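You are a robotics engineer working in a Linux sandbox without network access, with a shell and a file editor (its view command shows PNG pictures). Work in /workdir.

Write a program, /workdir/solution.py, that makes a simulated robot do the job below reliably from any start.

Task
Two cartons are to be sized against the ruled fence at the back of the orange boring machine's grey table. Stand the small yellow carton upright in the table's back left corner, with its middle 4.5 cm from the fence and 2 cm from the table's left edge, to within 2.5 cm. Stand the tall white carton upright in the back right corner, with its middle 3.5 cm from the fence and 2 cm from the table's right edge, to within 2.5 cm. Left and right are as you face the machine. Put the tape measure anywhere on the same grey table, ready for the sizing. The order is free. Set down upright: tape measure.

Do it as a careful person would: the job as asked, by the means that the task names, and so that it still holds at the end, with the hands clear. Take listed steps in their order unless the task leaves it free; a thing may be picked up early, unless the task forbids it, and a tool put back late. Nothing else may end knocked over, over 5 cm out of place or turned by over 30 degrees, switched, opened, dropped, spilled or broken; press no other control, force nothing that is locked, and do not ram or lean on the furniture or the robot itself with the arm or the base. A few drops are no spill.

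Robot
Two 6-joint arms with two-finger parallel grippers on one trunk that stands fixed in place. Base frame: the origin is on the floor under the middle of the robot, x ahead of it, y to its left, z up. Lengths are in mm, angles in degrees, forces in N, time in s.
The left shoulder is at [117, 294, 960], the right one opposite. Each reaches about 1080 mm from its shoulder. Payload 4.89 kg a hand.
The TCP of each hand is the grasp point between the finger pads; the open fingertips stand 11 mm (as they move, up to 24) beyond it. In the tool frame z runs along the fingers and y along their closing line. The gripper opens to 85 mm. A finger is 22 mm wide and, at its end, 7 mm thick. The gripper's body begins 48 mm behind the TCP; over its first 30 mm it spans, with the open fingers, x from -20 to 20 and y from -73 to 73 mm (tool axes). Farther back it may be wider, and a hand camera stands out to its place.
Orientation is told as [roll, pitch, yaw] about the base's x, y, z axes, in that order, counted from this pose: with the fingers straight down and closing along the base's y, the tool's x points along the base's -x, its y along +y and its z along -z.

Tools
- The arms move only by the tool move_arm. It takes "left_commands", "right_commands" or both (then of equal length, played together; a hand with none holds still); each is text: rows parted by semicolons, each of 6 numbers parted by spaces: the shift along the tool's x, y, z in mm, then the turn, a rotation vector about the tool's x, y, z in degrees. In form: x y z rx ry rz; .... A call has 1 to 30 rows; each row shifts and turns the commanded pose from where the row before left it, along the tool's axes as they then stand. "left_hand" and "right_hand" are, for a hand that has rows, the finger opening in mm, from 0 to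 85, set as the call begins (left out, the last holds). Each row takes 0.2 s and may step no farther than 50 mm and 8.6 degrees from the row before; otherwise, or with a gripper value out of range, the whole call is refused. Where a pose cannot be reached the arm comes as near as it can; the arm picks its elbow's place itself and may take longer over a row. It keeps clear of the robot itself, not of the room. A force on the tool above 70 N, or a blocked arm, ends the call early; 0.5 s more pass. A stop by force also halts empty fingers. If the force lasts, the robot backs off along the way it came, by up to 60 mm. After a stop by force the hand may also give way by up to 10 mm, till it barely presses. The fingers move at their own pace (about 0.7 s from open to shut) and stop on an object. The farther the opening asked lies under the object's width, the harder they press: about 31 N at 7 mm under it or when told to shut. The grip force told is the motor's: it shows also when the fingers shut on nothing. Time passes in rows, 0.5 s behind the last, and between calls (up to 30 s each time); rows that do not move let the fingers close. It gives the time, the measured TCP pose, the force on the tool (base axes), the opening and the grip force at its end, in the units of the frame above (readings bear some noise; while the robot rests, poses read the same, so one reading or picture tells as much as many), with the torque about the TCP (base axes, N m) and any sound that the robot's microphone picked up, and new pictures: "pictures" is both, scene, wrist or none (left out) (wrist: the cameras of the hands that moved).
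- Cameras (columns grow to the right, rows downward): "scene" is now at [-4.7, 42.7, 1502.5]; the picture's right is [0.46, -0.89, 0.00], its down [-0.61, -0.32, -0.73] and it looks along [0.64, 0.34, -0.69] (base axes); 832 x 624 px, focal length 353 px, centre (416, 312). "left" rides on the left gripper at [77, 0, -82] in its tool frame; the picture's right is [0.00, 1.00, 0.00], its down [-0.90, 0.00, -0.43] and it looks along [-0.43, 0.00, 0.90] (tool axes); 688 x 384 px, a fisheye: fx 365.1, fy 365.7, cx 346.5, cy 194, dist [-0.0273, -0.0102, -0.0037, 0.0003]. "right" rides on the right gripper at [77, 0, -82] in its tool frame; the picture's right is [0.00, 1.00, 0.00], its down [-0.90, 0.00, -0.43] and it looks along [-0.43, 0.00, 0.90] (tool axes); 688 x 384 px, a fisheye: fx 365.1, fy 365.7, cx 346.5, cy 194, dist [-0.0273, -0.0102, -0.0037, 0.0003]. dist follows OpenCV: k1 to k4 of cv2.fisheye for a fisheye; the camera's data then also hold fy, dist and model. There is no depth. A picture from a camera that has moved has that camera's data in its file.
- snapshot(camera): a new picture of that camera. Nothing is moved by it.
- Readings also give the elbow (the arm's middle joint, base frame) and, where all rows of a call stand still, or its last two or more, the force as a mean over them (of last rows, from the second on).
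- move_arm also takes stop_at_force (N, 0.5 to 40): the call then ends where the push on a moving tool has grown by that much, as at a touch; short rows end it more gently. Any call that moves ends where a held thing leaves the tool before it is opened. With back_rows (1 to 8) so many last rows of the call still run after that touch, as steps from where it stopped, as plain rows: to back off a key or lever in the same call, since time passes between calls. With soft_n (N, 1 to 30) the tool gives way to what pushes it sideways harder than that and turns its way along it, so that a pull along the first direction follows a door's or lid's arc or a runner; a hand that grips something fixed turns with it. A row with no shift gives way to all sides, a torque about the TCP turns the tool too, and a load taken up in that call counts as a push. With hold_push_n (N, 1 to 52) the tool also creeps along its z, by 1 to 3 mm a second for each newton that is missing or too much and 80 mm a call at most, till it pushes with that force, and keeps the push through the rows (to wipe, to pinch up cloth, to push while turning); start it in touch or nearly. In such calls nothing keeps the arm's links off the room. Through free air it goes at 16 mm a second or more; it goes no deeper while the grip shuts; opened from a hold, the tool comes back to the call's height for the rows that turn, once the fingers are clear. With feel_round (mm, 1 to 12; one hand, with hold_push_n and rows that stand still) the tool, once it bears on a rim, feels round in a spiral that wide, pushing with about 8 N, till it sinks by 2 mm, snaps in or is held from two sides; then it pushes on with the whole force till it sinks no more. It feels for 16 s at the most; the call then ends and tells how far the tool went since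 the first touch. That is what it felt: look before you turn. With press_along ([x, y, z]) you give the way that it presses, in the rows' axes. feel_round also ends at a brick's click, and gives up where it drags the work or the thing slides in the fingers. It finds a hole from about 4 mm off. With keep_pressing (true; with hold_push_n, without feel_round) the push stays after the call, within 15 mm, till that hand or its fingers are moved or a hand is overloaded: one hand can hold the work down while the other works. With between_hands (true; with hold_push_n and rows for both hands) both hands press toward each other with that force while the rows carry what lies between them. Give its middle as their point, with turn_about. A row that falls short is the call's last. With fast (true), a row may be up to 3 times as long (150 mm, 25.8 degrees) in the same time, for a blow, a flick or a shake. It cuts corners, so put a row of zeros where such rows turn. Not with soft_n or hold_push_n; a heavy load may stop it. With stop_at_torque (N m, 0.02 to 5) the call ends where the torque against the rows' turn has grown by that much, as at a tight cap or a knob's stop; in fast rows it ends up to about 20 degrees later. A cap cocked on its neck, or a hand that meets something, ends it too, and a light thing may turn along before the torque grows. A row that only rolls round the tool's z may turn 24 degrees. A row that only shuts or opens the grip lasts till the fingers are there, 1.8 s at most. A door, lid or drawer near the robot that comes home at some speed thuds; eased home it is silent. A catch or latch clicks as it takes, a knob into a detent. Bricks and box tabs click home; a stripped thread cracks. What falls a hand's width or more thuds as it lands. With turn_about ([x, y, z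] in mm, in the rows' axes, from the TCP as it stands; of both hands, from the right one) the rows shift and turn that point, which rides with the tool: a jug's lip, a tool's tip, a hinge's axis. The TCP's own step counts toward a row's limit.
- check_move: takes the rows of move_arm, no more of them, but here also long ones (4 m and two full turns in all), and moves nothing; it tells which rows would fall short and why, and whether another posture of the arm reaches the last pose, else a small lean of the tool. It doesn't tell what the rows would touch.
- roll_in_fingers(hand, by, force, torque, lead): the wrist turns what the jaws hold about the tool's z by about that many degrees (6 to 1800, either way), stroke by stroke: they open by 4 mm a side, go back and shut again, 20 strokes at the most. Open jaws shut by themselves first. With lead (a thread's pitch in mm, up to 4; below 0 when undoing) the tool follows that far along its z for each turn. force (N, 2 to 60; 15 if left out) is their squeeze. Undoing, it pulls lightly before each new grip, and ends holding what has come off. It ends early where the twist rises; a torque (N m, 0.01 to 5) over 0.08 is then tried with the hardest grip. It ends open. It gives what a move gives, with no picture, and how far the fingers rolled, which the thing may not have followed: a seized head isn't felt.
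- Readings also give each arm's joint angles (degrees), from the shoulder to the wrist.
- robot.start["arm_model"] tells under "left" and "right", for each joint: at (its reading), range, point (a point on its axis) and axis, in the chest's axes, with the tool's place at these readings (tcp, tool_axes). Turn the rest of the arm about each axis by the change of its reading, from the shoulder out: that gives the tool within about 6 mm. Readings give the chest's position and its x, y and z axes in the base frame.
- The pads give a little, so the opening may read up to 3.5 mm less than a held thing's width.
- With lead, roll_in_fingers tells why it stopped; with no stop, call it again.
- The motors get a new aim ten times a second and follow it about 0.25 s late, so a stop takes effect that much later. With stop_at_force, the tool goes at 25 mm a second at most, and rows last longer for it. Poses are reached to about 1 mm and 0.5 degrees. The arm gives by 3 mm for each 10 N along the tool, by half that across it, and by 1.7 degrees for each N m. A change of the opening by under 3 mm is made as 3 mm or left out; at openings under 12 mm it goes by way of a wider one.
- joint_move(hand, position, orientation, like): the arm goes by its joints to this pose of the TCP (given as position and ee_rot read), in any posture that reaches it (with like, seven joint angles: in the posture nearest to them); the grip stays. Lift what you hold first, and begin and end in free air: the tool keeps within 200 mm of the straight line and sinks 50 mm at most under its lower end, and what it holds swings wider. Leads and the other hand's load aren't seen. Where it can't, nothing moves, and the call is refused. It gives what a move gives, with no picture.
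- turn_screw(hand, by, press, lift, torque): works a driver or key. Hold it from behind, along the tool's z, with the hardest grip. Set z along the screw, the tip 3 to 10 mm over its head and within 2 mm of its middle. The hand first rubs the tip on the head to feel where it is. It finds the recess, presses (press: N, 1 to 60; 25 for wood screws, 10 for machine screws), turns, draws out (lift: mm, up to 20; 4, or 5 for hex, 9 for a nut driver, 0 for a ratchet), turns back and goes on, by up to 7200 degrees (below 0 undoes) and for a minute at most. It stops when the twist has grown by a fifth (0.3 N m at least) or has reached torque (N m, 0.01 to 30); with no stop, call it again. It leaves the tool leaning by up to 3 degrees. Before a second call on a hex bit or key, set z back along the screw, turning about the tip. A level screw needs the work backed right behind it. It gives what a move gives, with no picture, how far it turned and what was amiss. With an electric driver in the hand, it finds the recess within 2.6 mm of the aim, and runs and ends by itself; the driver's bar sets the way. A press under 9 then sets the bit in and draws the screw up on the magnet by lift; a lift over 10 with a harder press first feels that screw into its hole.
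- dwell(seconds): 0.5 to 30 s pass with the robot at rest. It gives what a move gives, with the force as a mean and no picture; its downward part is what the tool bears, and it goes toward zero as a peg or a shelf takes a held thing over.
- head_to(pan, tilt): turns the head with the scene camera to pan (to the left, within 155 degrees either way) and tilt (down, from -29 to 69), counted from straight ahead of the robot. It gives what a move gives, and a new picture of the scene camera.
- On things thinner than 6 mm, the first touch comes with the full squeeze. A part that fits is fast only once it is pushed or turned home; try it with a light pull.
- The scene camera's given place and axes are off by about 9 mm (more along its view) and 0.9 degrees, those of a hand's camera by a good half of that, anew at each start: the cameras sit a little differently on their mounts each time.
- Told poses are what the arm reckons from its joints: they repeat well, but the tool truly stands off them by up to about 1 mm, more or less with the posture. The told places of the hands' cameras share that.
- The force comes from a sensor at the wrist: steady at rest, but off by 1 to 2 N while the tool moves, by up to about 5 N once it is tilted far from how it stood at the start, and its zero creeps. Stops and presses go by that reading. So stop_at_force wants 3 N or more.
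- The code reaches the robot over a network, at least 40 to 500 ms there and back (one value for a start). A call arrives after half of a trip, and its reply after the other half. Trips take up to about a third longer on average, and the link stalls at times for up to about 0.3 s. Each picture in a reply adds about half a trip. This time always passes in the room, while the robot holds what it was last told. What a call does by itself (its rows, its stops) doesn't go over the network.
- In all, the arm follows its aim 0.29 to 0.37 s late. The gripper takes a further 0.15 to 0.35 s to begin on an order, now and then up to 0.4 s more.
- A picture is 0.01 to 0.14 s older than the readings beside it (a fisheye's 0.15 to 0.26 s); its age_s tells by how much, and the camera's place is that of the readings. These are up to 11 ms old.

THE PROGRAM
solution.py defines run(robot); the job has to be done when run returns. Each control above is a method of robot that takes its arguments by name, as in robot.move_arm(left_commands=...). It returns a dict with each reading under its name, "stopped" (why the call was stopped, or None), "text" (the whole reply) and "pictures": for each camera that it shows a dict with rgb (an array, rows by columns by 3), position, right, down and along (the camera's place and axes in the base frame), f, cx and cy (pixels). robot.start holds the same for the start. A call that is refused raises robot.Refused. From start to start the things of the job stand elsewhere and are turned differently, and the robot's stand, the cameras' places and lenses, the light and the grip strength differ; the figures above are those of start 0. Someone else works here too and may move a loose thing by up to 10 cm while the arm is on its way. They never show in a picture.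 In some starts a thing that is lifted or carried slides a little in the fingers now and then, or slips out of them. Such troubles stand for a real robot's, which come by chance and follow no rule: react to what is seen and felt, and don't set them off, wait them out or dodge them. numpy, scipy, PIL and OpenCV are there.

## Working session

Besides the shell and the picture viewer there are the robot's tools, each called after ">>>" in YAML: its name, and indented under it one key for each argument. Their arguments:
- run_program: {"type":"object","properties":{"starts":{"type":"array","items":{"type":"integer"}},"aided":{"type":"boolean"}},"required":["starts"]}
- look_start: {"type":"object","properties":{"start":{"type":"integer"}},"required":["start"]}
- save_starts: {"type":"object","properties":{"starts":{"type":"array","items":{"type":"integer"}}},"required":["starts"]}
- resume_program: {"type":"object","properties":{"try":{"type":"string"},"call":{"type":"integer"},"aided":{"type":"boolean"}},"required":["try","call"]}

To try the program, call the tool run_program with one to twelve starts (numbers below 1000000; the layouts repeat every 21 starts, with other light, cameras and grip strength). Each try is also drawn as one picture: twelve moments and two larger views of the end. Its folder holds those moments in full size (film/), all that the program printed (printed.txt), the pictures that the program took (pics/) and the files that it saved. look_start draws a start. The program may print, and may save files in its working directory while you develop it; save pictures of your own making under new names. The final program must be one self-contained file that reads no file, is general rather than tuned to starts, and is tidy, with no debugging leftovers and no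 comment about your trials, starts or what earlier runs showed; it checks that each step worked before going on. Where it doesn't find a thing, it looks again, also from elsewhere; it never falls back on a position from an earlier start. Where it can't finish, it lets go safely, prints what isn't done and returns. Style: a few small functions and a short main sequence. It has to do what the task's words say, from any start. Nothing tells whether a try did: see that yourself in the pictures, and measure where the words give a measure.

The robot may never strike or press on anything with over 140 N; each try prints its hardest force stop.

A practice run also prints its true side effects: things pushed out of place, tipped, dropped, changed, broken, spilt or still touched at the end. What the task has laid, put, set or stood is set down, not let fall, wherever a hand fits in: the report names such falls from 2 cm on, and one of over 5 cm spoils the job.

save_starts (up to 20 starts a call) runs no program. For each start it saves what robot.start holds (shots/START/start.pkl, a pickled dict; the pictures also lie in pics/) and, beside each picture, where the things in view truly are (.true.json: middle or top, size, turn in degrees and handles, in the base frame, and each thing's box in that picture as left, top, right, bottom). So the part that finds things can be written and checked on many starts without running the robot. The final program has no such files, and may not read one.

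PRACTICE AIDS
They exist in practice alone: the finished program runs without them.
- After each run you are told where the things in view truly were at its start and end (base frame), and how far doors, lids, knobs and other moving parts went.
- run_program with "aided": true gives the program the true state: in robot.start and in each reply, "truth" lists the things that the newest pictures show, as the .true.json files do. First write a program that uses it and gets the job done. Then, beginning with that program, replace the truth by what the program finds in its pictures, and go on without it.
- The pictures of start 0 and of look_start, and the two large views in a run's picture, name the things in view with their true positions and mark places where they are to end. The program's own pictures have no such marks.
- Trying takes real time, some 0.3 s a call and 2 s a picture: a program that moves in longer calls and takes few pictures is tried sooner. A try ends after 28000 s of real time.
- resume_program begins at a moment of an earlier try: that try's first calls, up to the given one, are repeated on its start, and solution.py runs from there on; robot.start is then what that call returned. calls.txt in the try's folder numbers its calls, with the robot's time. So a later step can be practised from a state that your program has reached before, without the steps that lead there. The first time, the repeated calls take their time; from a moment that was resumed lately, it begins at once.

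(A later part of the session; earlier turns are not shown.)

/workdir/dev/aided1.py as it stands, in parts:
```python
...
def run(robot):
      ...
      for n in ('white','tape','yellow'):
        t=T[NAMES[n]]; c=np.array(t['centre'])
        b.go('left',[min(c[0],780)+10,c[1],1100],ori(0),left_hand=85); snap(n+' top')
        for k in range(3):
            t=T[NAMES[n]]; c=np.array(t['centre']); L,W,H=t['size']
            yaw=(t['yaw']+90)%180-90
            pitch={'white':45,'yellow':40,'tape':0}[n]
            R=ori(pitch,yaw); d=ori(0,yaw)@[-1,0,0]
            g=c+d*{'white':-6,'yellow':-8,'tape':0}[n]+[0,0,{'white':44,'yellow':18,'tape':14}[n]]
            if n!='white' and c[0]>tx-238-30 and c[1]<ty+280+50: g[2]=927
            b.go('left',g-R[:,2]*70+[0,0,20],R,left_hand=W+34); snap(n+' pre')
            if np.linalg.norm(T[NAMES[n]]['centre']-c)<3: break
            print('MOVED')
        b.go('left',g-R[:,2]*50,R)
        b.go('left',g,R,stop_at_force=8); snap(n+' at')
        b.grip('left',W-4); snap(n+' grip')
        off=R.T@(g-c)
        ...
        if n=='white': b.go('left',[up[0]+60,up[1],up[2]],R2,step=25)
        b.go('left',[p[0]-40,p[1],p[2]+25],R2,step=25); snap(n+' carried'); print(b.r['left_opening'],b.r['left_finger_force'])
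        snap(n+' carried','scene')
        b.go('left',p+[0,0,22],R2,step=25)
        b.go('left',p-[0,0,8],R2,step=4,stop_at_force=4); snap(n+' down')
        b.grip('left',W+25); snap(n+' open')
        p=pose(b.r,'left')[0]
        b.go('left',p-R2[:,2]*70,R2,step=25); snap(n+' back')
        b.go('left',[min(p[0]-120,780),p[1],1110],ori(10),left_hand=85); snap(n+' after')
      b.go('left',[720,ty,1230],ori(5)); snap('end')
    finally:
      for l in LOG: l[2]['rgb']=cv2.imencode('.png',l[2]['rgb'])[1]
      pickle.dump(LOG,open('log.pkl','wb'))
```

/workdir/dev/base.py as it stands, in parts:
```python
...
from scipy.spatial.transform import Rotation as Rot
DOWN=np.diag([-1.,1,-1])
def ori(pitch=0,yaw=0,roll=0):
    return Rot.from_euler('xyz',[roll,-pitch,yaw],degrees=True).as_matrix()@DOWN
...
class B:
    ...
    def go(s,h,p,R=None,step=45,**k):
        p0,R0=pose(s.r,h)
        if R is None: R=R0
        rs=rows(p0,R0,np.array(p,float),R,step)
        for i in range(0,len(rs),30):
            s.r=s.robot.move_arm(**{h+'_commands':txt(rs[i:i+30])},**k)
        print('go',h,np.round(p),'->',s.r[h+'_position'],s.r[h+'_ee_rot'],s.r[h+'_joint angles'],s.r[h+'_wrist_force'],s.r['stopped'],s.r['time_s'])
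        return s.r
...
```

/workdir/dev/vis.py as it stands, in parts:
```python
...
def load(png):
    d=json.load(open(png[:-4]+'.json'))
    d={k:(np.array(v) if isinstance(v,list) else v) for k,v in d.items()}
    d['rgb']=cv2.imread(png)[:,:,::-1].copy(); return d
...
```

>>> run_program:
  starts: [0]
  aided: true

```text
start 0: the program ran to its end; ended at 87 s after 78 calls; force stops 0; side effects: none; picture: runs/004_start0/film.png
truly, at the start (base frame, mm): bouillon box middle [623.0, 483.0, 896.0], turned 180.0 degrees; hinge borer table top [910.0, 250.0, 900.0], turned -90.0 degrees; sash stop box middle [617.0, 107.0, 927.0], turned 180.0 degrees; tape measure middle [633.0, 226.0, 893.0], turned -64.0 degrees
truly, at the end (base frame, mm): bouillon box middle [983.0, 508.0, 936.0], turned 180.0 degrees; hinge borer table top [910.0, 250.0, 900.0], turned -90.0 degrees; sash stop box middle [992.0, -7.0, 967.0], turned -180.0 degrees; tape measure middle [826.0, 349.0, 933.0], turned 0.0 degrees; hinge borer power switch middle [909.0, 200.0, 1167.0], turned to -0.0 degrees (shut 0.0, open 50.0); hinge borer quill middle [985.0, 250.0, 1140.0], slid to -0.0 (shut 0.0, open 92.0); hinge borer bit middle [985.0, 250.0, 1055.0], turned to 0.0 degrees (shut 0.0, open 360.0); hinge borer lever middle [999.0, 132.0, 1331.0], turned to -0.0 degrees (shut 0.0, open 65.0); cherry cleat middle [675.0, -410.0, 907.0], turned -86.0 degrees; maple cleat middle [675.0, -410.0, 888.0], turned -88.0 degrees; oak cleat middle [675.0, -410.0, 869.0], turned -90.0 degrees
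truly, parts that move: hinge borer power switch turns from 0 (shut) to 50 (open) degrees: -0 at the start, -0 to -0 on the way, -0 at the end; hinge borer quill slides from 0 (shut) to 92 (open) mm: -0 at the start, -0 to -0 on the way, -0 at the end; hinge borer bit turns from 0 (shut) to 360 (open) degrees: 0 at the start, 0 to 0 on the way, 0 at the end; hinge borer lever turns from 0 (shut) to 65 (open) degrees: -0 at the start, -0 to -0 on the way, -0 at the end; drill press power switch turns from 0 (shut) to 50 (open) degrees: -0 at the start, -0 to -0 on the way, -0 at the end; butt hinges drawer slides from 0 (shut) to 360 (open) mm: 0 at the start, 0 to 0 on the way, 0 at the end; hinge borer right fence stop slides from 0 (shut) to 140 (open) mm: 55 at the start, 55 to 55 on the way, 55 at the end; drill press bit turns from 0 (shut) to 360 (open) degrees: 0 at the start, 0 to 0 on the way, 0 at the end
w grip [('boui', [623.0, 482.0, 896.0], 180.0, 0), ('sash', [992.0, -7.0, 967.0], -180.0, 0), ('tape', [826.0, 349.0, 933.0], 0.0, 1)]
go left [615. 483. 979.] -> [615.2, 482.5, 978.9] [0.1, -39.8, 0.0] [-28.2, 3.5, 0.0, 131.8, 171.5, 72.5, -22.4] [0.3, 1.5, -2.1] None 70.6
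    yellow lifted [('boui', [623.0, 483.0, 961.0], 180.0, 1), ('sash', [992.0, -7.0, 967.0], -180.0, 0), ('tape', [826.0, 349.0, 933.0], 0.0, 1)]
23.5 14.3
go left [934. 508. 979.] -> [933.7, 507.2, 979.1] [0.0, -39.8, 0.0] [-17.6, 41.7, 0.0, 74.8, 155.0, 78.9, -13.7] [0.4, 1.6, -1.8] None 74.3
    yellow carried [('boui', [942.0, 507.0, 961.0], 180.0, 1), ('sash', [992.0, -7.0, 967.0], -180.0, 0), ('tape', [826.0, 349.0, 933.0], 0.0, 1)]
23.5 14.9
    yellow carried [('boui', [942.0, 507.0, 961.0], 180.0, 1), ('sash', [992.0, -7.0, 967.0], -180.0, 0), ('tape', [826.0, 349.0, 933.0], 0.0, 1)]
go left [974. 508. 976.] -> [974.6, 508.4, 976.4] [-0.3, -40.1, 0.1] [-16.8, 47.2, 0.0, 65.3, 151.3, 79.1, -12.9] [0.0, 1.5, -2.0] None 76.0
go left [974. 508. 946.] -> [974.3, 508.4, 953.8] [-0.1, -40.5, 0.1] [-16.8, 48.5, 0.0, 66.7, 154.4, 79.1, -12.9] [0.8, 1.8, -0.1] stopped in row 8 (left hand): the force on the tool changed by as much as was asked; the commanded pose now lies on the row's line, as far along as the tool got 78.3
    yellow down [('boui', [983.0, 508.0, 936.0], 180.0, 0), ('sash', [992.0, -7.0, 967.0], -180.0, 0), ('tape', [826.0, 349.0, 933.0], 0.0, 1)]
grip 49.0 49.2 0.0 [0.3, 1.8, -1.0] None 80.0
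    yellow open [('boui', [983.0, 508.0, 936.0], 180.0, 0), ('sash', [992.0, -7.0, 967.0], -180.0, 0), ('tape', [826.0, 349.0, 933.0], 0.0, 1)]
go left [ 929.  508. 1007.] -> [928.9, 508.2, 1007.9] [-0.2, -39.9, 0.1] [-17.8, 39.3, 0.0, 74.4, 152.2, 78.6, -13.8] [0.4, 1.4, -0.9] None 81.8
    yellow back [('boui', [983.0, 508.0, 936.0], 180.0, 0), ('sash', [992.0, -7.0, 967.0], -180.0, 0), ('tape', [826.0, 349.0, 933.0], 0.0, 1)]
go left [ 780.  508. 1110.] -> [779.7, 509.1, 1109.6] [-0.1, -9.9, 0.1] [-18.8, 25.1, 0.0, 66.8, 101.2, 86.7, -18.5] [0.2, 0.4, -0.2] None 84.1
    yellow after [('boui', [983.0, 508.0, 936.0], 180.0, 0), ('sash', [992.0, -7.0, 967.0], -180.0, 0), ('tape', [826.0, 349.0, 933.0], 0.0, 1)]
go left [ 720.  250. 1230.] -> [720.6, 249.8, 1230.4] [0.2, -5.1, 0.1] [3.3, 24.1, 0.0, 48.9, 78.0, 90.5, 3.4] [-0.1, 0.6, -0.2] None 86.6
    end [('boui', [983.0, 508.0, 936.0], 180.0, 0), ('sash', [992.0, -7.0, 967.0], -180.0, 0), ('tape', [826.0, 349.0, 933.0], 0.0, 1)]
```

View /workdir/runs/004_start0/film.png

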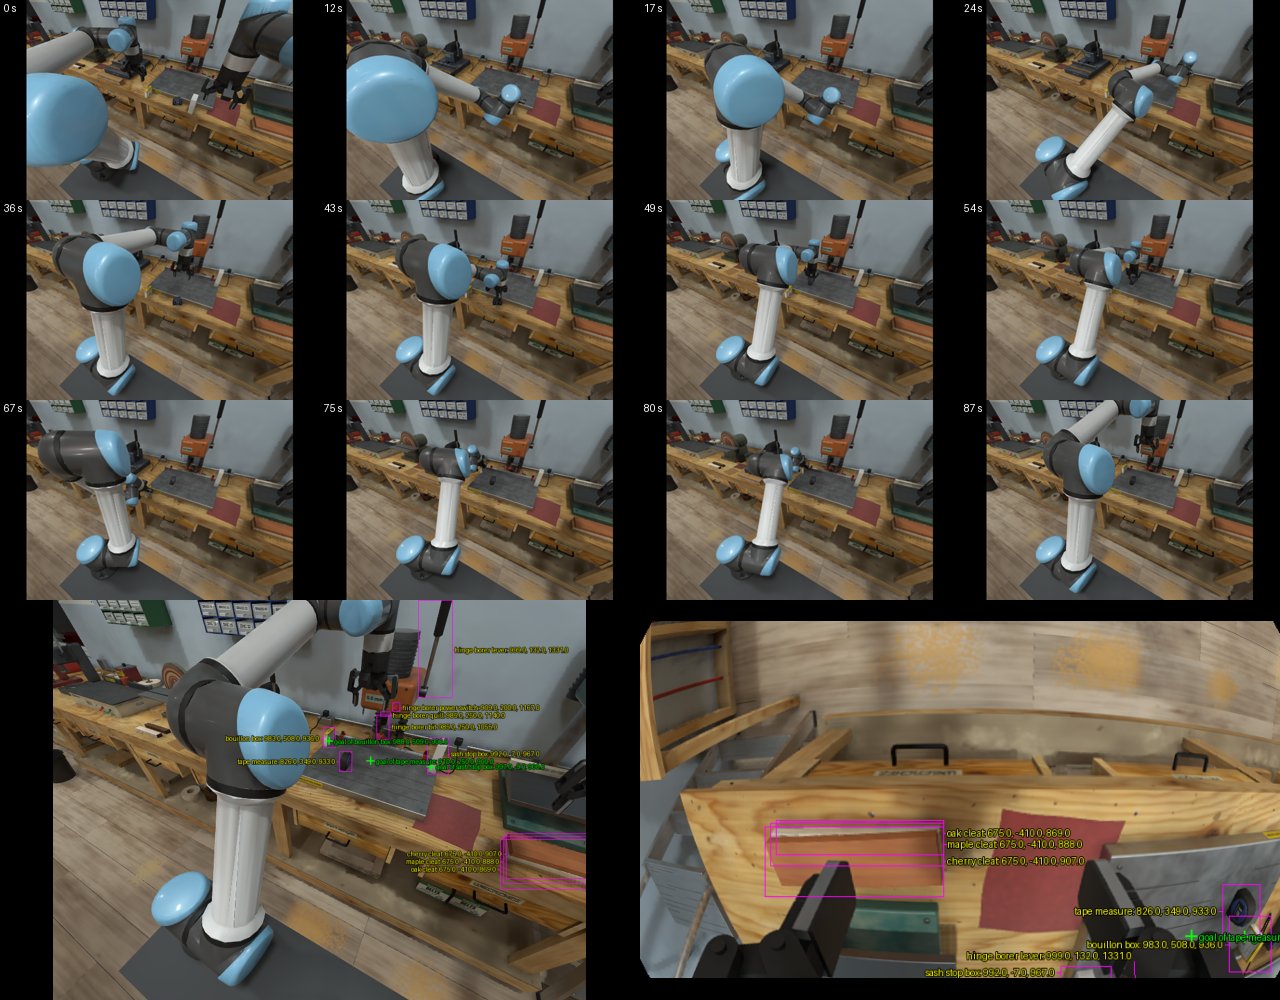

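```bash
cd /workdir; grep -A1 -E "grip |lifted" runs/004_start0/printed.txt | cut -c1-130 | grep -v "^go\|^--" | head -30; cat > dev/logs.py <<'EOF'
import pickle,cv2,numpy as np,glob,sys
def read(run):
    L=pickle.load(open(run+'/log.pkl','rb'))
    for l in L: l[2]['rgb']=cv2.imdecode(l[2]['rgb'],1)
    return L
def sheet(items,out,cols=3,scale=.75):
    w,h=int(688*scale),int(384*scale)
    M=np.zeros((h*((len(items)+cols-1)//cols),w*cols,3),np.uint8)
    for k,(tag,im) in enumerate(items):
        im=cv2.resize(im,(w,h),interpolation=cv2.INTER_AREA); cv2.putText(im,tag,(3,12),0,.45,(255,0,255))
        M[k//cols*h:k//cols*h+h,k%cols*w:k%cols*w+w]=im
    cv2.imwrite(out,M[:,:,::-1])
EOF
cd dev; python3 -c "
from logs import *
L=read('../runs/004_start0')
sheet([(l[0],l[2]['rgb']) for l in L if l[1]=='left' and l[0].split()[-1] in('survey','top','pre','lifted','back','after','end','table')],'/tmp/a.png',3,.75)"
```

```text
grip 31.0 37.7 27.1 [0.7, 1.3, 2.1] None 17.0
    white grip [('boui', [623.0, 483.0, 896.0], 180.0, 0), ('sash', [618.0, 107.0, 928.0], 180.0, 0), ('tape', [633.0, 226.0, 893.
    white lifted [('boui', [623.0, 483.0, 896.0], 180.0, 0), ('sash', [618.0, 106.0, 992.0], 180.0, 0), ('tape', [633.0, 226.0, 89
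37.9 27.1
grip 60.0 60.5 0.0 [0.4, 2.1, -1.3] None 29.7
    white open [('boui', [623.0, 483.0, 896.0], 180.0, 0), ('sash', [992.0, -7.0, 967.0], -180.0, 0), ('tape', [633.0, 226.0, 893.
grip 28.0 31.9 18.4 [0.5, 0.7, 0.1] None 44.5
    tape grip [('boui', [623.0, 483.0, 896.0], 180.0, 0), ('sash', [992.0, -7.0, 967.0], -180.0, 0), ('tape', [633.0, 226.0, 893.0
    tape lifted [('boui', [623.0, 483.0, 896.0], 180.0, 0), ('sash', [992.0, -7.0, 967.0], -180.0, 0), ('tape', [633.0, 226.0, 955
31.9 18.8
grip 57.0 57.6 0.1 [0.0, 0.3, 0.1] None 54.5
    tape open [('boui', [623.0, 483.0, 896.0], 180.0, 0), ('sash', [992.0, -7.0, 967.0], -180.0, 0), ('tape', [826.0, 349.0, 933.0
grip 20.0 23.5 14.6 [-0.1, 1.8, -0.8] None 69.0
    yellow grip [('boui', [623.0, 482.0, 896.0], 180.0, 0), ('sash', [992.0, -7.0, 967.0], -180.0, 0), ('tape', [826.0, 349.0, 933
    yellow lifted [('boui', [623.0, 483.0, 961.0], 180.0, 1), ('sash', [992.0, -7.0, 967.0], -180.0, 0), ('tape', [826.0, 349.0, 9
23.5 14.3
grip 49.0 49.2 0.0 [0.3, 1.8, -1.0] None 80.0
    yellow open [('boui', [983.0, 508.0, 936.0], 180.0, 0), ('sash', [992.0, -7.0, 967.0], -180.0, 0), ('tape', [826.0, 349.0, 933
```

View /tmp/a.png

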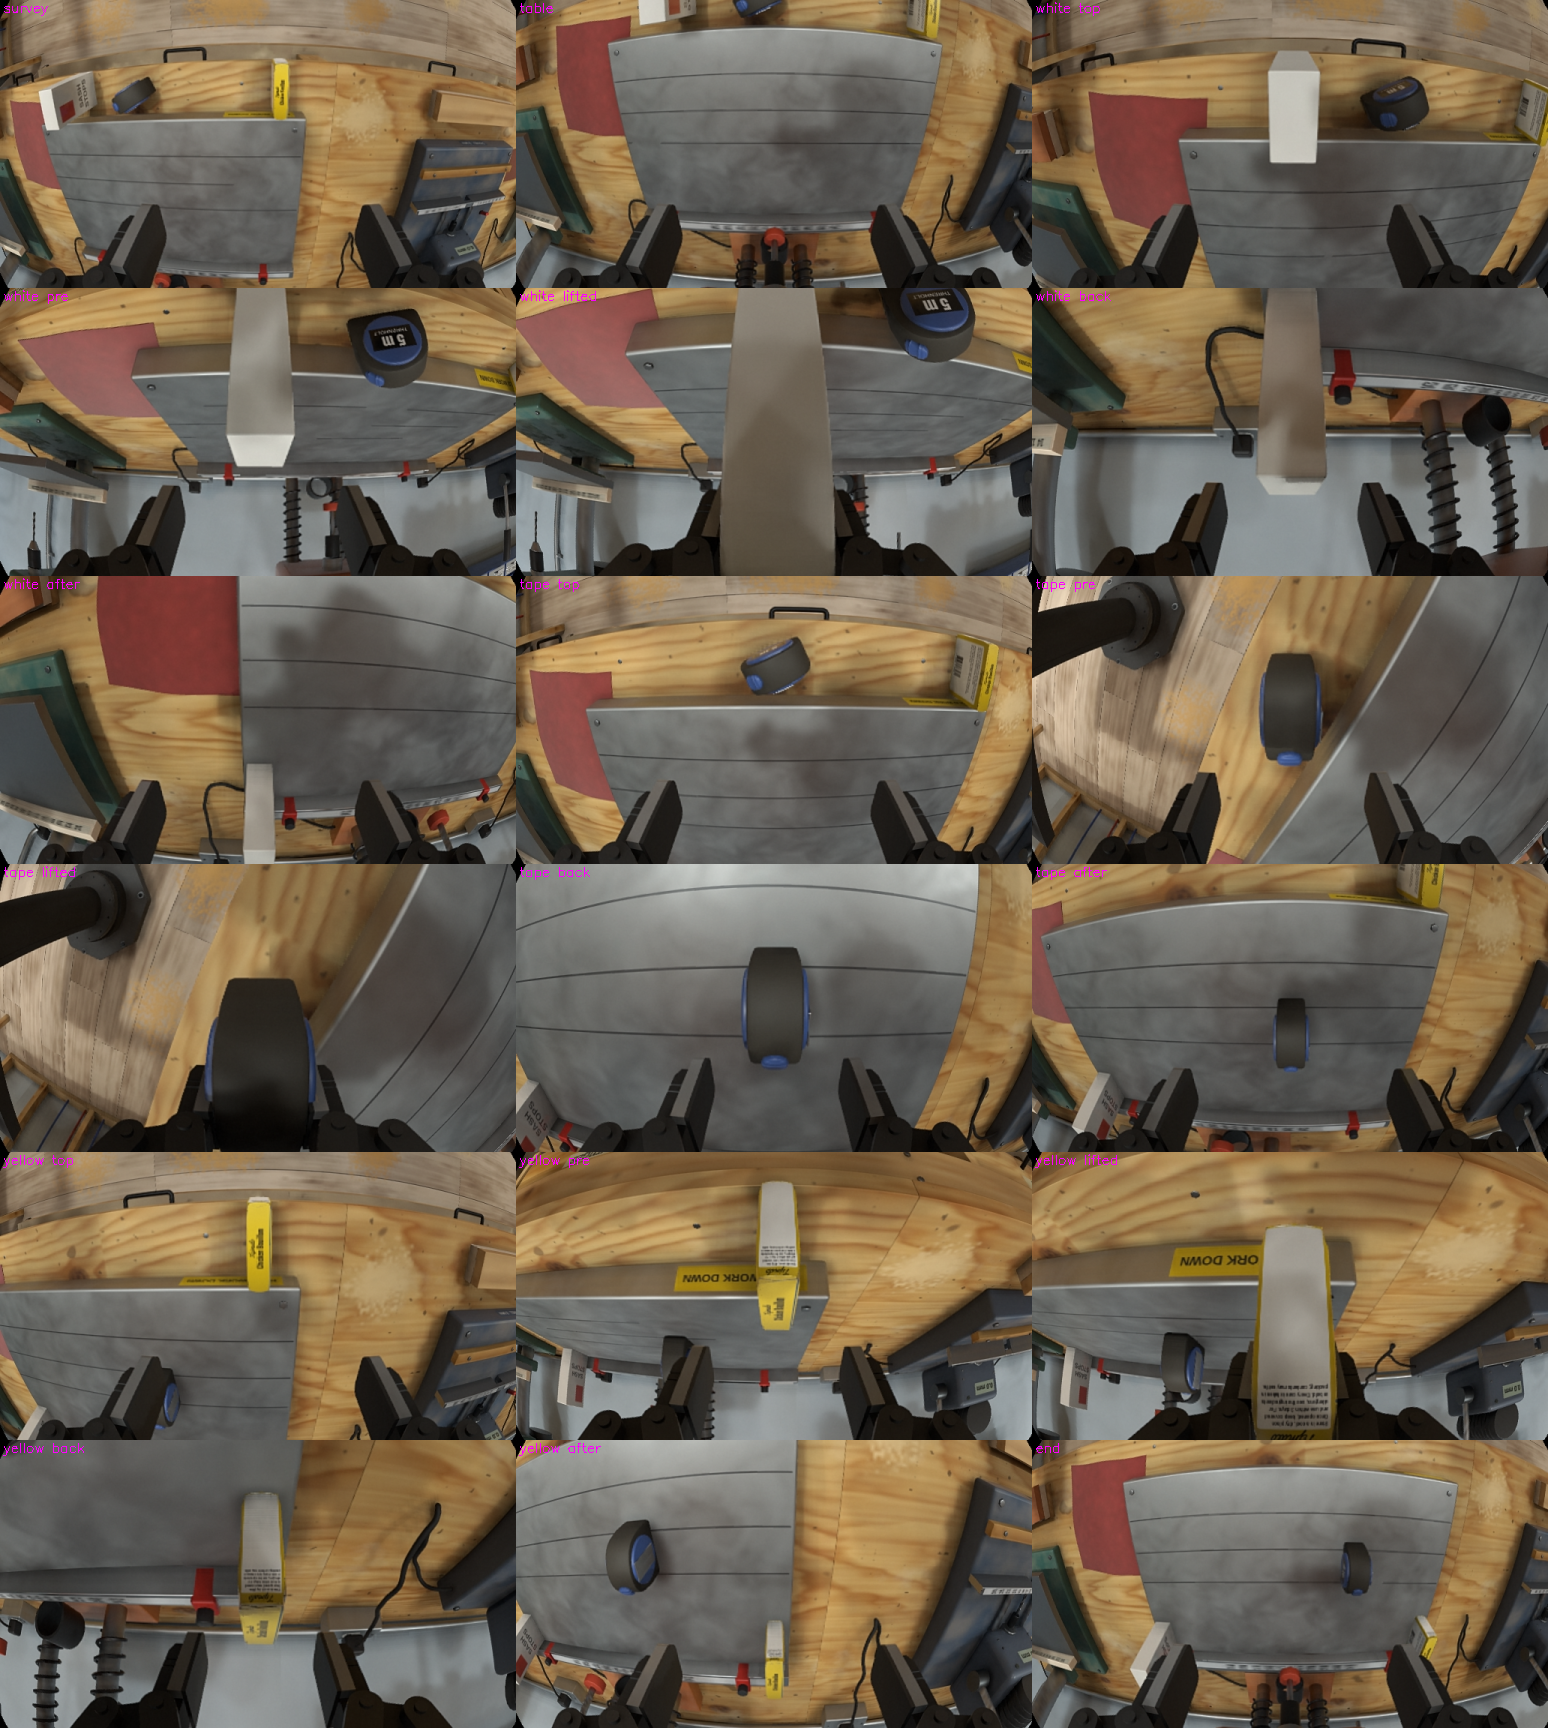

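```bash
cd /workdir; python3 - <<'EOF'
s=open('dev/base.py').read()
s=s.replace("DOWN=np.diag","import builtins\ndef print(*a):\n    with open('trace.txt','a') as f: builtins.print(*a,file=f)\nDOWN=np.diag",1)
open('dev/base.py','w').write(s)
s=open('dev/aided1.py').read()
s=s.replace("'white':44,","'white':48,").replace("'white':-6,","'white':-10,")
s=s.replace("b.go('left',[min(p[0]-120,780),p[1],1110],ori(10),left_hand=85)","b.go('left',[p[0]-(100 if n!='tape' else 60),p[1],1090],ori(25 if n!='tape' else 5),left_hand=85)")
open('dev/aided1.py','w').write(s)
EOF
cat dev/base.py dev/aided1.py > solution.py
```

```text
(no output)
```

>>> run_program:
  starts: [1,2,3,5,6,8,9,13]
  aided: true

```text
start 1: the program ran to its end; ended at 77 s after 78 calls; force stops 0; side effects: none; picture: runs/005_start1/film.png
truly, at the start (base frame, mm): bouillon box middle [625.0, 282.0, 896.0], turned 180.0 degrees; hinge borer table top [910.0, 250.0, 900.0], turned -90.0 degrees; sash stop box middle [620.0, 91.0, 927.0], turned 180.0 degrees; tape measure middle [622.0, 184.0, 893.0], turned 63.0 degrees; shop rag middle [747.0, -112.0, 861.0], its own corners [[637.0, 3.0, 861.0], [615.0, -195.0, 861.0], [850.0, -222.0, 861.0], [874.0, -24.0, 860.0]], 100% lying open
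truly, at the end (base frame, mm): bouillon box middle [982.0, 508.0, 936.0], turned 180.0 degrees; hinge borer table top [910.0, 250.0, 900.0], turned -90.0 degrees; sash stop box middle [993.0, -6.0, 967.0], turned -180.0 degrees; tape measure middle [857.0, 357.0, 933.0], turned -33.0 degrees; hinge borer power switch middle [909.0, 200.0, 1167.0], turned to -0.0 degrees (shut 0.0, open 50.0); hinge borer quill middle [985.0, 250.0, 1140.0], slid to -0.0 (shut 0.0, open 92.0); hinge borer bit middle [985.0, 250.0, 1055.0], turned to 0.0 degrees (shut 0.0, open 360.0); hinge borer lever middle [999.0, 132.0, 1331.0], turned to -0.0 degrees (shut 0.0, open 65.0); cherry cleat middle [675.0, -410.0, 907.0], turned -86.0 degrees; maple cleat middle [675.0, -410.0, 888.0], turned -88.0 degrees; oak cleat middle [675.0, -410.0, 869.0], turned -90.0 degrees
truly, parts that move: hinge borer power switch turns from 0 (shut) to 50 (open) degrees: -0 at the start, -0 to -0 on the way, -0 at the end; hinge borer quill slides from 0 (shut) to 92 (open) mm: -0 at the start, -0 to -0 on the way, -0 at the end; hinge borer bit turns from 0 (shut) to 360 (open) degrees: 0 at the start, 0 to 0 on the way, 0 at the end; hinge borer lever turns from 0 (shut) to 65 (open) degrees: -0 at the start, -0 to -0 on the way, -0 at the end; drill press power switch turns from 0 (shut) to 50 (open) degrees: -0 at the start, -0 to -0 on the way, -0 at the end; butt hinges drawer slides from 0 (shut) to 360 (open) mm: 0 at the start, 0 to 0 on the way, 0 at the end; hinge borer right fence stop slides from 0 (shut) to 140 (open) mm: 55 at the start, 55 to 55 on the way, 55 at the end; drill press bit turns from 0 (shut) to 360 (open) degrees: 0 at the start, 0 to 0 on the way, 0 at the end

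start 2: the program ran to its end; ended at 92 s after 78 calls; force stops 0; side effects: none; picture: runs/005_start2/film.png
truly, at the start (base frame, mm): bouillon box middle [671.0, 705.0, 896.0], turned 180.0 degrees; hinge borer table top [910.0, 250.0, 900.0], turned -90.0 degrees; sash stop box middle [612.0, 159.0, 927.0], turned 180.0 degrees; tape measure middle [617.0, 375.0, 893.0], turned 103.0 degrees
truly, at the end (base frame, mm): bouillon box middle [982.0, 509.0, 936.0], turned 180.0 degrees; hinge borer table top [910.0, 250.0, 900.0], turned -90.0 degrees; sash stop box middle [991.0, -6.0, 967.0], turned -180.0 degrees; tape measure middle [826.0, 351.0, 933.0], turned 180.0 degrees; hinge borer power switch middle [909.0, 200.0, 1167.0], turned to -0.0 degrees (shut 0.0, open 50.0); hinge borer quill middle [985.0, 250.0, 1140.0], slid to -0.0 (shut 0.0, open 92.0); hinge borer bit middle [985.0, 250.0, 1055.0], turned to 0.0 degrees (shut 0.0, open 360.0); hinge borer lever middle [999.0, 132.0, 1331.0], turned to -0.0 degrees (shut 0.0, open 65.0); cherry cleat middle [675.0, -410.0, 907.0], turned -86.0 degrees; maple cleat middle [675.0, -410.0, 888.0], turned -88.0 degrees; oak cleat middle [675.0, -410.0, 869.0], turned -90.0 degrees
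truly, parts that move: hinge borer power switch turns from 0 (shut) to 50 (open) degrees: -0 at the start, -0 to -0 on the way, -0 at the end; hinge borer quill slides from 0 (shut) to 92 (open) mm: -0 at the start, -0 to -0 on the way, -0 at the end; hinge borer bit turns from 0 (shut) to 360 (open) degrees: 0 at the start, 0 to 0 on the way, 0 at the end; hinge borer lever turns from 0 (shut) to 65 (open) degrees: -0 at the start, -0 to -0 on the way, -0 at the end; drill press power switch turns from 0 (shut) to 50 (open) degrees: -0 at the start, -0 to -0 on the way, -0 at the end; butt hinges drawer slides from 0 (shut) to 360 (open) mm: 0 at the start, 0 to 0 on the way, 0 at the end; hinge borer right fence stop slides from 0 (shut) to 140 (open) mm: 55 at the start, 55 to 55 on the way, 55 at the end; drill press bit turns from 0 (shut) to 360 (open) degrees: 0 at the start, 0 to 0 on the way, 0 at the end

start 3: the program ran to its end; ended at 108 s after 78 calls; force stops 0; side effects: none; picture: runs/005_start3/film.png
truly, at the start (base frame, mm): bouillon box middle [763.0, 707.0, 896.0], turned 180.0 degrees; hinge borer table top [910.0, 250.0, 900.0], turned -90.0 degrees; sash stop box middle [615.0, 113.0, 927.0], turned 180.0 degrees; tape measure middle [621.0, 267.0, 893.0], turned 17.0 degrees
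truly, at the end (base frame, mm): bouillon box middle [982.0, 509.0, 936.0], turned -180.0 degrees; hinge borer table top [910.0, 250.0, 900.0], turned -90.0 degrees; sash stop box middle [992.0, -5.0, 967.0], turned 180.0 degrees; tape measure middle [825.0, 351.0, 933.0], turned 0.0 degrees; hinge borer power switch middle [909.0, 200.0, 1167.0], turned to -0.0 degrees (shut 0.0, open 50.0); hinge borer quill middle [985.0, 250.0, 1140.0], slid to -0.0 (shut 0.0, open 92.0); hinge borer bit middle [985.0, 250.0, 1055.0], turned to 0.0 degrees (shut 0.0, open 360.0); hinge borer lever middle [999.0, 132.0, 1331.0], turned to -0.0 degrees (shut 0.0, open 65.0); cherry cleat middle [675.0, -410.0, 907.0], turned -86.0 degrees; maple cleat middle [675.0, -410.0, 888.0], turned -88.0 degrees; oak cleat middle [675.0, -410.0, 869.0], turned -90.0 degrees
truly, parts that move: drill press power switch turns from 0 (shut) to 50 (open) degrees: -0 at the start, -0 to -0 on the way, -0 at the end; hinge borer power switch turns from 0 (shut) to 50 (open) degrees: -0 at the start, -0 to -0 on the way, -0 at the end; hinge borer quill slides from 0 (shut) to 92 (open) mm: -0 at the start, -0 to -0 on the way, -0 at the end; hinge borer bit turns from 0 (shut) to 360 (open) degrees: 0 at the start, 0 to 0 on the way, 0 at the end; hinge borer lever turns from 0 (shut) to 65 (open) degrees: -0 at the start, -0 to -0 on the way, -0 at the end; butt hinges drawer slides from 0 (shut) to 360 (open) mm: 0 at the start, 0 to 0 on the way, 0 at the end; drill press bit turns from 0 (shut) to 360 (open) degrees: 0 at the start, 0 to 0 on the way, 0 at the end; hinge borer right fence stop slides from 0 (shut) to 140 (open) mm: 55 at the start, 55 to 55 on the way, 55 at the end

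start 5: the program ran to its end; ended at 97 s after 78 calls; force stops 0; side effects: none; picture: runs/005_start5/film.png
truly, at the start (base frame, mm): bouillon box middle [668.0, 640.0, 896.0], turned 180.0 degrees; hinge borer table top [910.0, 300.0, 900.0], turned -90.0 degrees; sash stop box middle [637.0, 486.0, 927.0], turned 180.0 degrees; tape measure middle [635.0, 321.0, 893.0], turned -141.0 degrees
truly, at the end (base frame, mm): bouillon box middle [982.0, 558.0, 936.0], turned 180.0 degrees; hinge borer table top [910.0, 300.0, 900.0], turned -90.0 degrees; sash stop box middle [952.0, 44.0, 967.0], turned -179.0 degrees; tape measure middle [825.0, 400.0, 933.0], turned 180.0 degrees; hinge borer power switch middle [909.0, 250.0, 1167.0], turned to -0.0 degrees (shut 0.0, open 50.0); hinge borer quill middle [985.0, 300.0, 1140.0], slid to -0.0 (shut 0.0, open 92.0); hinge borer bit middle [985.0, 300.0, 1055.0], turned to 0.0 degrees (shut 0.0, open 360.0); hinge borer lever middle [999.0, 182.0, 1331.0], turned to -0.0 degrees (shut 0.0, open 65.0); cherry cleat middle [675.0, -360.0, 907.0], turned -86.0 degrees; maple cleat middle [675.0, -360.0, 888.0], turned -88.0 degrees; drill press power switch middle [849.0, -345.0, 1262.0], turned to -0.0 degrees (shut 0.0, open 50.0); oak cleat middle [675.0, -360.0, 869.0], turned -90.0 degrees
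truly, parts that move: hinge borer power switch turns from 0 (shut) to 50 (open) degrees: -0 at the start, -0 to -0 on the way, -0 at the end; hinge borer quill slides from 0 (shut) to 92 (open) mm: -0 at the start, -0 to -0 on the way, -0 at the end; hinge borer bit turns from 0 (shut) to 360 (open) degrees: 0 at the start, 0 to 0 on the way, 0 at the end; hinge borer lever turns from 0 (shut) to 65 (open) degrees: -0 at the start, -0 to -0 on the way, -0 at the end; hinge borer left fence stop slides from 0 (shut) to 140 (open) mm: 55 at the start, 55 to 55 on the way, 55 at the end; butt hinges drawer slides from 0 (shut) to 360 (open) mm: 0 at the start, 0 to 0 on the way, 0 at the end; hinge borer right fence stop slides from 0 (shut) to 140 (open) mm: 55 at the start, 55 to 55 on the way, 55 at the end; drill press bit turns from 0 (shut) to 360 (open) degrees: 0 at the start, 0 to 0 on the way, 0 at the end

start 6: the program ran to its end; ended at 80 s after 78 calls; force stops 0; side effects: none; picture: runs/005_start6/film.png
truly, at the start (base frame, mm): bouillon box middle [653.0, 642.0, 896.0], turned 180.0 degrees; hinge borer table top [910.0, 250.0, 900.0], turned -90.0 degrees; sash stop box middle [640.0, 157.0, 927.0], turned 180.0 degrees; tape measure middle [612.0, 238.0, 893.0], turned -123.0 degrees
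truly, at the end (base frame, mm): bouillon box middle [983.0, 509.0, 936.0], turned 180.0 degrees; hinge borer table top [910.0, 250.0, 900.0], turned -90.0 degrees; sash stop box middle [991.0, -6.0, 967.0], turned -180.0 degrees; tape measure middle [825.0, 350.0, 933.0], turned -180.0 degrees; hinge borer power switch middle [909.0, 200.0, 1167.0], turned to -0.0 degrees (shut 0.0, open 50.0); hinge borer quill middle [985.0, 250.0, 1140.0], slid to -0.0 (shut 0.0, open 92.0); hinge borer bit middle [985.0, 250.0, 1055.0], turned to 0.0 degrees (shut 0.0, open 360.0); hinge borer lever middle [999.0, 132.0, 1331.0], turned to -0.0 degrees (shut 0.0, open 65.0); cherry cleat middle [675.0, -410.0, 907.0], turned -86.0 degrees; maple cleat middle [675.0, -410.0, 888.0], turned -88.0 degrees; oak cleat middle [675.0, -410.0, 869.0], turned -90.0 degrees
truly, parts that move: hinge borer power switch turns from 0 (shut) to 50 (open) degrees: -0 at the start, -0 to -0 on the way, -0 at the end; hinge borer quill slides from 0 (shut) to 92 (open) mm: -0 at the start, -0 to -0 on the way, -0 at the end; hinge borer bit turns from 0 (shut) to 360 (open) degrees: 0 at the start, 0 to 0 on the way, 0 at the end; hinge borer lever turns from 0 (shut) to 65 (open) degrees: -0 at the start, -0 to -0 on the way, -0 at the end; drill press power switch turns from 0 (shut) to 50 (open) degrees: -0 at the start, -0 to -0 on the way, -0 at the end; butt hinges drawer slides from 0 (shut) to 360 (open) mm: 0 at the start, 0 to 0 on the way, 0 at the end; hinge borer right fence stop slides from 0 (shut) to 140 (open) mm: 55 at the start, 55 to 55 on the way, 55 at the end; drill press bit turns from 0 (shut) to 360 (open) degrees: 0 at the start, 0 to 0 on the way, 0 at the end

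start 8: the program ran to its end; ended at 77 s after 78 calls; force stops 0; side effects: none; picture: runs/005_start8/film.png
truly, at the start (base frame, mm): bouillon box middle [672.0, 436.0, 896.0], turned 180.0 degrees; hinge borer table top [960.0, 300.0, 900.0], turned -90.0 degrees; sash stop box middle [671.0, 190.0, 927.0], turned 180.0 degrees; tape measure middle [680.0, 305.0, 893.0], turned -88.0 degrees; shop rag middle [797.0, -62.0, 861.0], its own corners [[687.0, 53.0, 861.0], [665.0, -145.0, 861.0], [900.0, -172.0, 861.0], [924.0, 26.0, 860.0]], 100% lying open
truly, at the end (base frame, mm): bouillon box middle [1033.0, 558.0, 936.0], turned 180.0 degrees; hinge borer table top [960.0, 300.0, 900.0], turned -90.0 degrees; sash stop box middle [1041.0, 45.0, 967.0], turned -180.0 degrees; tape measure middle [850.0, 400.0, 933.0], turned 0.0 degrees; hinge borer power switch middle [959.0, 250.0, 1167.0], turned to -0.0 degrees (shut 0.0, open 50.0); hinge borer quill middle [1035.0, 300.0, 1140.0], slid to -0.0 (shut 0.0, open 92.0); hinge borer bit middle [1035.0, 300.0, 1055.0], turned to 0.0 degrees (shut 0.0, open 360.0); hinge borer lever middle [1049.0, 182.0, 1331.0], turned to -0.0 degrees (shut 0.0, open 65.0); cherry cleat middle [725.0, -360.0, 907.0], turned -86.0 degrees; maple cleat middle [725.0, -360.0, 888.0], turned -88.0 degrees; oak cleat middle [725.0, -360.0, 869.0], turned -90.0 degrees; drill press power switch middle [899.0, -345.0, 1262.0], turned to -0.0 degrees (shut 0.0, open 50.0)
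truly, parts that move: hinge borer power switch turns from 0 (shut) to 50 (open) degrees: -0 at the start, -0 to -0 on the way, -0 at the end; hinge borer quill slides from 0 (shut) to 92 (open) mm: -0 at the start, -0 to -0 on the way, -0 at the end; hinge borer bit turns from 0 (shut) to 360 (open) degrees: 0 at the start, 0 to 0 on the way, 0 at the end; hinge borer lever turns from 0 (shut) to 65 (open) degrees: -0 at the start, -0 to -0 on the way, -0 at the end; drill press power switch turns from 0 (shut) to 50 (open) degrees: -0 at the start, -0 to -0 on the way, -0 at the end; butt hinges drawer slides from 0 (shut) to 360 (open) mm: 0 at the start, 0 to 0 on the way, 0 at the end; hinge borer right fence stop slides from 0 (shut) to 140 (open) mm: 55 at the start, 55 to 55 on the way, 55 at the end; drill press bit turns from 0 (shut) to 360 (open) degrees: 0 at the start, 0 to 0 on the way, 0 at the end

start 9: the program ran to its end; ended at 104 s after 78 calls; force stops 0; side effects: none; picture: runs/005_start9/film.png
truly, at the start (base frame, mm): bouillon box middle [620.0, 253.0, 896.0], turned 180.0 degrees; hinge borer table top [910.0, 250.0, 900.0], turned -90.0 degrees; sash stop box middle [610.0, 34.0, 927.0], turned 180.0 degrees; tape measure middle [630.0, 165.0, 893.0], turned -49.0 degrees; hinge borer power switch middle [909.0, 200.0, 1167.0], turned to -0.0 degrees (shut 0.0, open 50.0)
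truly, at the end (base frame, mm): bouillon box middle [982.0, 508.0, 936.0], turned -180.0 degrees; hinge borer table top [910.0, 250.0, 900.0], turned -90.0 degrees; sash stop box middle [943.0, -7.0, 967.0], turned -180.0 degrees; tape measure middle [631.0, 164.0, 893.0], turned -49.0 degrees; hinge borer power switch middle [909.0, 200.0, 1167.0], turned to -0.0 degrees (shut 0.0, open 50.0); hinge borer quill middle [985.0, 250.0, 1140.0], slid to -0.0 (shut 0.0, open 92.0); hinge borer bit middle [985.0, 250.0, 1055.0], turned to 0.0 degrees (shut 0.0, open 360.0); hinge borer lever middle [999.0, 132.0, 1331.0], turned to -0.0 degrees (shut 0.0, open 65.0); cherry cleat middle [675.0, -410.0, 907.0], turned -86.0 degrees; maple cleat middle [675.0, -410.0, 888.0], turned -88.0 degrees; drill press power switch middle [849.0, -395.0, 1262.0], turned to -0.0 degrees (shut 0.0, open 50.0); oak cleat middle [675.0, -410.0, 869.0], turned -90.0 degrees
truly, parts that move: hinge borer power switch turns from 0 (shut) to 50 (open) degrees: -0 at the start, -0 to -0 on the way, -0 at the end; drill press power switch turns from 0 (shut) to 50 (open) degrees: -0 at the start, -0 to -0 on the way, -0 at the end; hinge borer quill slides from 0 (shut) to 92 (open) mm: -0 at the start, -0 to -0 on the way, -0 at the end; hinge borer bit turns from 0 (shut) to 360 (open) degrees: 0 at the start, 0 to 0 on the way, 0 at the end; hinge borer lever turns from 0 (shut) to 65 (open) degrees: -0 at the start, -0 to -0 on the way, -0 at the end; butt hinges drawer slides from 0 (shut) to 360 (open) mm: 0 at the start, 0 to 0 on the way, 0 at the end; hinge borer right fence stop slides from 0 (shut) to 140 (open) mm: 55 at the start, 55 to 55 on the way, 55 at the end; drill press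 bit turns from 0 (shut) to 360 (open) degrees: 0 at the start, 0 to 0 on the way, 0 at the end

start 13: the program ran to its end; ended at 88 s after 78 calls; force stops 0; side effects: none; picture: runs/005_start13/film.png
truly, at the start (base frame, mm): bouillon box middle [750.0, 543.0, 896.0], turned 180.0 degrees; hinge borer table top [910.0, 250.0, 900.0], turned -90.0 degrees; sash stop box middle [622.0, 100.0, 927.0], turned 180.0 degrees; tape measure middle [649.0, 528.0, 893.0], turned 52.0 degrees
truly, at the end (base frame, mm): bouillon box middle [983.0, 508.0, 936.0], turned -180.0 degrees; hinge borer table top [910.0, 250.0, 900.0], turned -90.0 degrees; sash stop box middle [991.0, -6.0, 967.0], turned 180.0 degrees; tape measure middle [826.0, 350.0, 933.0], turned 0.0 degrees; hinge borer power switch middle [909.0, 200.0, 1167.0], turned to -0.0 degrees (shut 0.0, open 50.0); hinge borer quill middle [985.0, 250.0, 1140.0], slid to -0.0 (shut 0.0, open 92.0); hinge borer bit middle [985.0, 250.0, 1055.0], turned to 0.0 degrees (shut 0.0, open 360.0); hinge borer lever middle [999.0, 132.0, 1331.0], turned to -0.0 degrees (shut 0.0, open 65.0); cherry cleat middle [675.0, -410.0, 907.0], turned -86.0 degrees; maple cleat middle [675.0, -410.0, 888.0], turned -88.0 degrees; drill press power switch middle [849.0, -395.0, 1262.0], turned to -0.0 degrees (shut 0.0, open 50.0); oak cleat middle [675.0, -410.0, 869.0], turned -90.0 degrees
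truly, parts that move: hinge borer power switch turns from 0 (shut) to 50 (open) degrees: -0 at the start, -0 to -0 on the way, -0 at the end; hinge borer quill slides from 0 (shut) to 92 (open) mm: -0 at the start, -0 to -0 on the way, -0 at the end; hinge borer bit turns from 0 (shut) to 360 (open) degrees: 0 at the start, 0 to 0 on the way, 0 at the end; hinge borer lever turns from 0 (shut) to 65 (open) degrees: -0 at the start, -0 to -0 on the way, -0 at the end; drill press power switch turns from 0 (shut) to 50 (open) degrees: -0 at the start, -0 to -0 on the way, -0 at the end; butt hinges drawer slides from 0 (shut) to 360 (open) mm: 0 at the start, 0 to 0 on the way, 0 at the end; hinge borer right fence stop slides from 0 (shut) to 140 (open) mm: 55 at the start, 55 to 55 on the way, 55 at the end; drill press bit turns from 0 (shut) to 360 (open) degrees: 0 at the start, 0 to 0 on the way, 0 at the end
```

```bash
cd /workdir; f(){ awk -v n=$2 '$1==n{sub(/^ +/,""); k=(n=="white")?"sash":(n=="tape")?"tape":"boui"; m=match($0,"\\(."k".[^)]*\\)"); print $1,$2,(m?substr($0,RSTART+8,RLENGTH-8):"-"); on=1; next} /^ /{on=0} on&&!/^go/{print "     ",substr($0,1,60)} on&&/stopped/{print "     ",substr($0,1,75),"STOP"}' runs/005_start$1/trace.txt; }; echo S1; f 1 tape; echo S5; f 5 white; echo S9; f 9 white; f 9 tape; grep -h "^grip 31" runs/005*/trace.txt; grep -c MOVED runs/005*/trace.txt | tr '\n' ' '
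```

```text
S1
tape top  [622.0, 184.0, 893.0], 63.0, 1)
tape pre  [622.0, 184.0, 893.0], 63.0, 1)
tape at  [622.0, 184.0, 893.0], 63.0, 1)
      grip 28.0 32.0 21.7 [-0.3, -0.8, 1.6] None 40.8
tape grip  [622.0, 184.0, 893.0], 63.0, 1)
tape lifted  [622.0, 184.0, 958.0], 63.0, 1)
      32.0 20.9
tape carried  [785.0, 350.0, 955.0], 0.0, 0)
      32.0 21.3
tape carried  [785.0, 350.0, 955.0], 0.0, 1)
      go left [825. 350. 940.] -> [824.9, 349.8, 950.3] [0.0, -0.1, -0.2] [-4.8,  STOP
tape down  [825.0, 350.0, 934.0], 0.0, 0)
      grip 57.0 57.6 0.0 [0.5, -1.0, -0.3] None 49.5
tape open  [825.0, 350.0, 933.0], 0.0, 1)
tape back  [825.0, 350.0, 933.0], 0.0, 1)
tape after  [825.0, 350.0, 933.0], 0.0, 1)
S5
white top  [637.0, 486.0, 927.0], 180.0, 0)
white pre  [637.0, 486.0, 927.0], 180.0, 0)
white at  [637.0, 486.0, 927.0], 180.0, 0)
      grip 31.0 34.3 9.4 [0.9, 2.6, 1.0] None 21.9
white grip  [637.0, 486.0, 928.0], 180.0, 0)
white lifted  [635.0, 486.0, 993.0], -180.0, 0)
      34.3 8.8
white carried  [922.0, 45.0, 968.0], 180.0, 0)
      34.3 12.6
white carried  [922.0, 45.0, 968.0], 180.0, 0)
      go left [ 981.   44. 1008.] -> [981.5, 44.9, 1039.0] [0.2, -45.6, 0.3] [17. STOP
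white down  [959.0, 45.0, 970.0], -180.0, 5)
      grip 60.0 60.0 0.0 [1.2, 2.9, 0.9] None 36.3
white open  [952.0, 44.0, 967.0], -179.0, 0)
white back  [952.0, 44.0, 967.0], -179.0, 0)
white after  [952.0, 44.0, 967.0], -179.0, 0)
S9
white top  [610.0, 34.0, 927.0], 180.0, 0)
white pre  [610.0, 34.0, 927.0], 180.0, 0)
white at  [610.0, 34.0, 927.0], 180.0, 0)
      grip 31.0 34.6 10.5 [-1.8, -1.0, -1.1] None 20.3
white grip  [610.0, 34.0, 928.0], 180.0, 0)
white lifted  [610.0, 35.0, 992.0], 180.0, 1)
      34.6 10.8
white carried  [924.0, -6.0, 970.0], 180.0, 4)
      34.6 10.4
white carried  [924.0, -6.0, 970.0], 180.0, 4)
      go left [ 981.   -6. 1008.] -> [981.4, -6.4, 1039.2] [-0.2, -45.5, 0.1] [20 STOP
white down  [957.0, -6.0, 973.0], -180.0, 11)
      grip 60.0 60.1 0.1 [-2.3, -0.8, -1.9] None 34.1
white open  [943.0, -7.0, 967.0], -180.0, 0)
white back  [943.0, -7.0, 967.0], -180.0, 0)
white after  [943.0, -7.0, 967.0], -180.0, 0)
tape top  [630.0, 165.0, 893.0], -49.0, 1)
tape pre  [630.0, 165.0, 893.0], -49.0, 1)
tape at  [630.0, 165.0, 893.0], -49.0, 1)
      grip 28.0 32.0 17.4 [-0.5, 0.2, 0.8] None 51.9
tape grip  [630.0, 165.0, 893.0], -49.0, 0)
      go left [630. 165. 972.] -> [629.8, 165.0, 971.7] [0.2, 0.0, -48.7] [11.8,  STOP
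tape lifted  [631.0, 164.0, 893.0], -49.0, 1)
      27.4 0.0
tape carried  [631.0, 164.0, 893.0], -49.0, 1)
      27.4 0.0
tape carried  [631.0, 164.0, 893.0], -49.0, 1)
tape down  [631.0, 164.0, 893.0], -49.0, 1)
      grip 57.0 57.2 0.0 [0.0, 0.5, 0.5] None 64.8
tape open  [631.0, 164.0, 893.0], -49.0, 1)
tape back  [631.0, 164.0, 893.0], -49.0, 1)
tape after  [631.0, 164.0, 893.0], -49.0, 1)
grip 31.0 34.5 8.4 [-0.7, -0.2, 1.5] None 17.3
grip 31.0 34.3 10.1 [1.2, -2.7, -3.0] None 17.2
grip 31.0 34.5 12.7 [0.0, 1.3, -0.3] None 17.0
grip 31.0 34.3 12.8 [0.4, -0.8, 1.3] None 20.9
grip 31.0 34.3 9.4 [0.9, 2.6, 1.0] None 21.9
grip 31.0 34.1 18.6 [-0.3, 0.4, -1.4] None 14.7
grip 31.0 34.5 16.0 [-2.6, 2.4, 2.5] None 14.8
grip 31.0 34.6 10.5 [-1.8, -1.0, -1.1] None 20.3
runs/005_start1/trace.txt:0 runs/005_start13/trace.txt:0 runs/005_start2/trace.txt:0 runs/005_start3/trace.txt:0 runs/005_start5/trace.txt:0 runs/005_start6/trace.txt:0 runs/005_start8/trace.txt:0 runs/005_start9/trace.txt:0 
```

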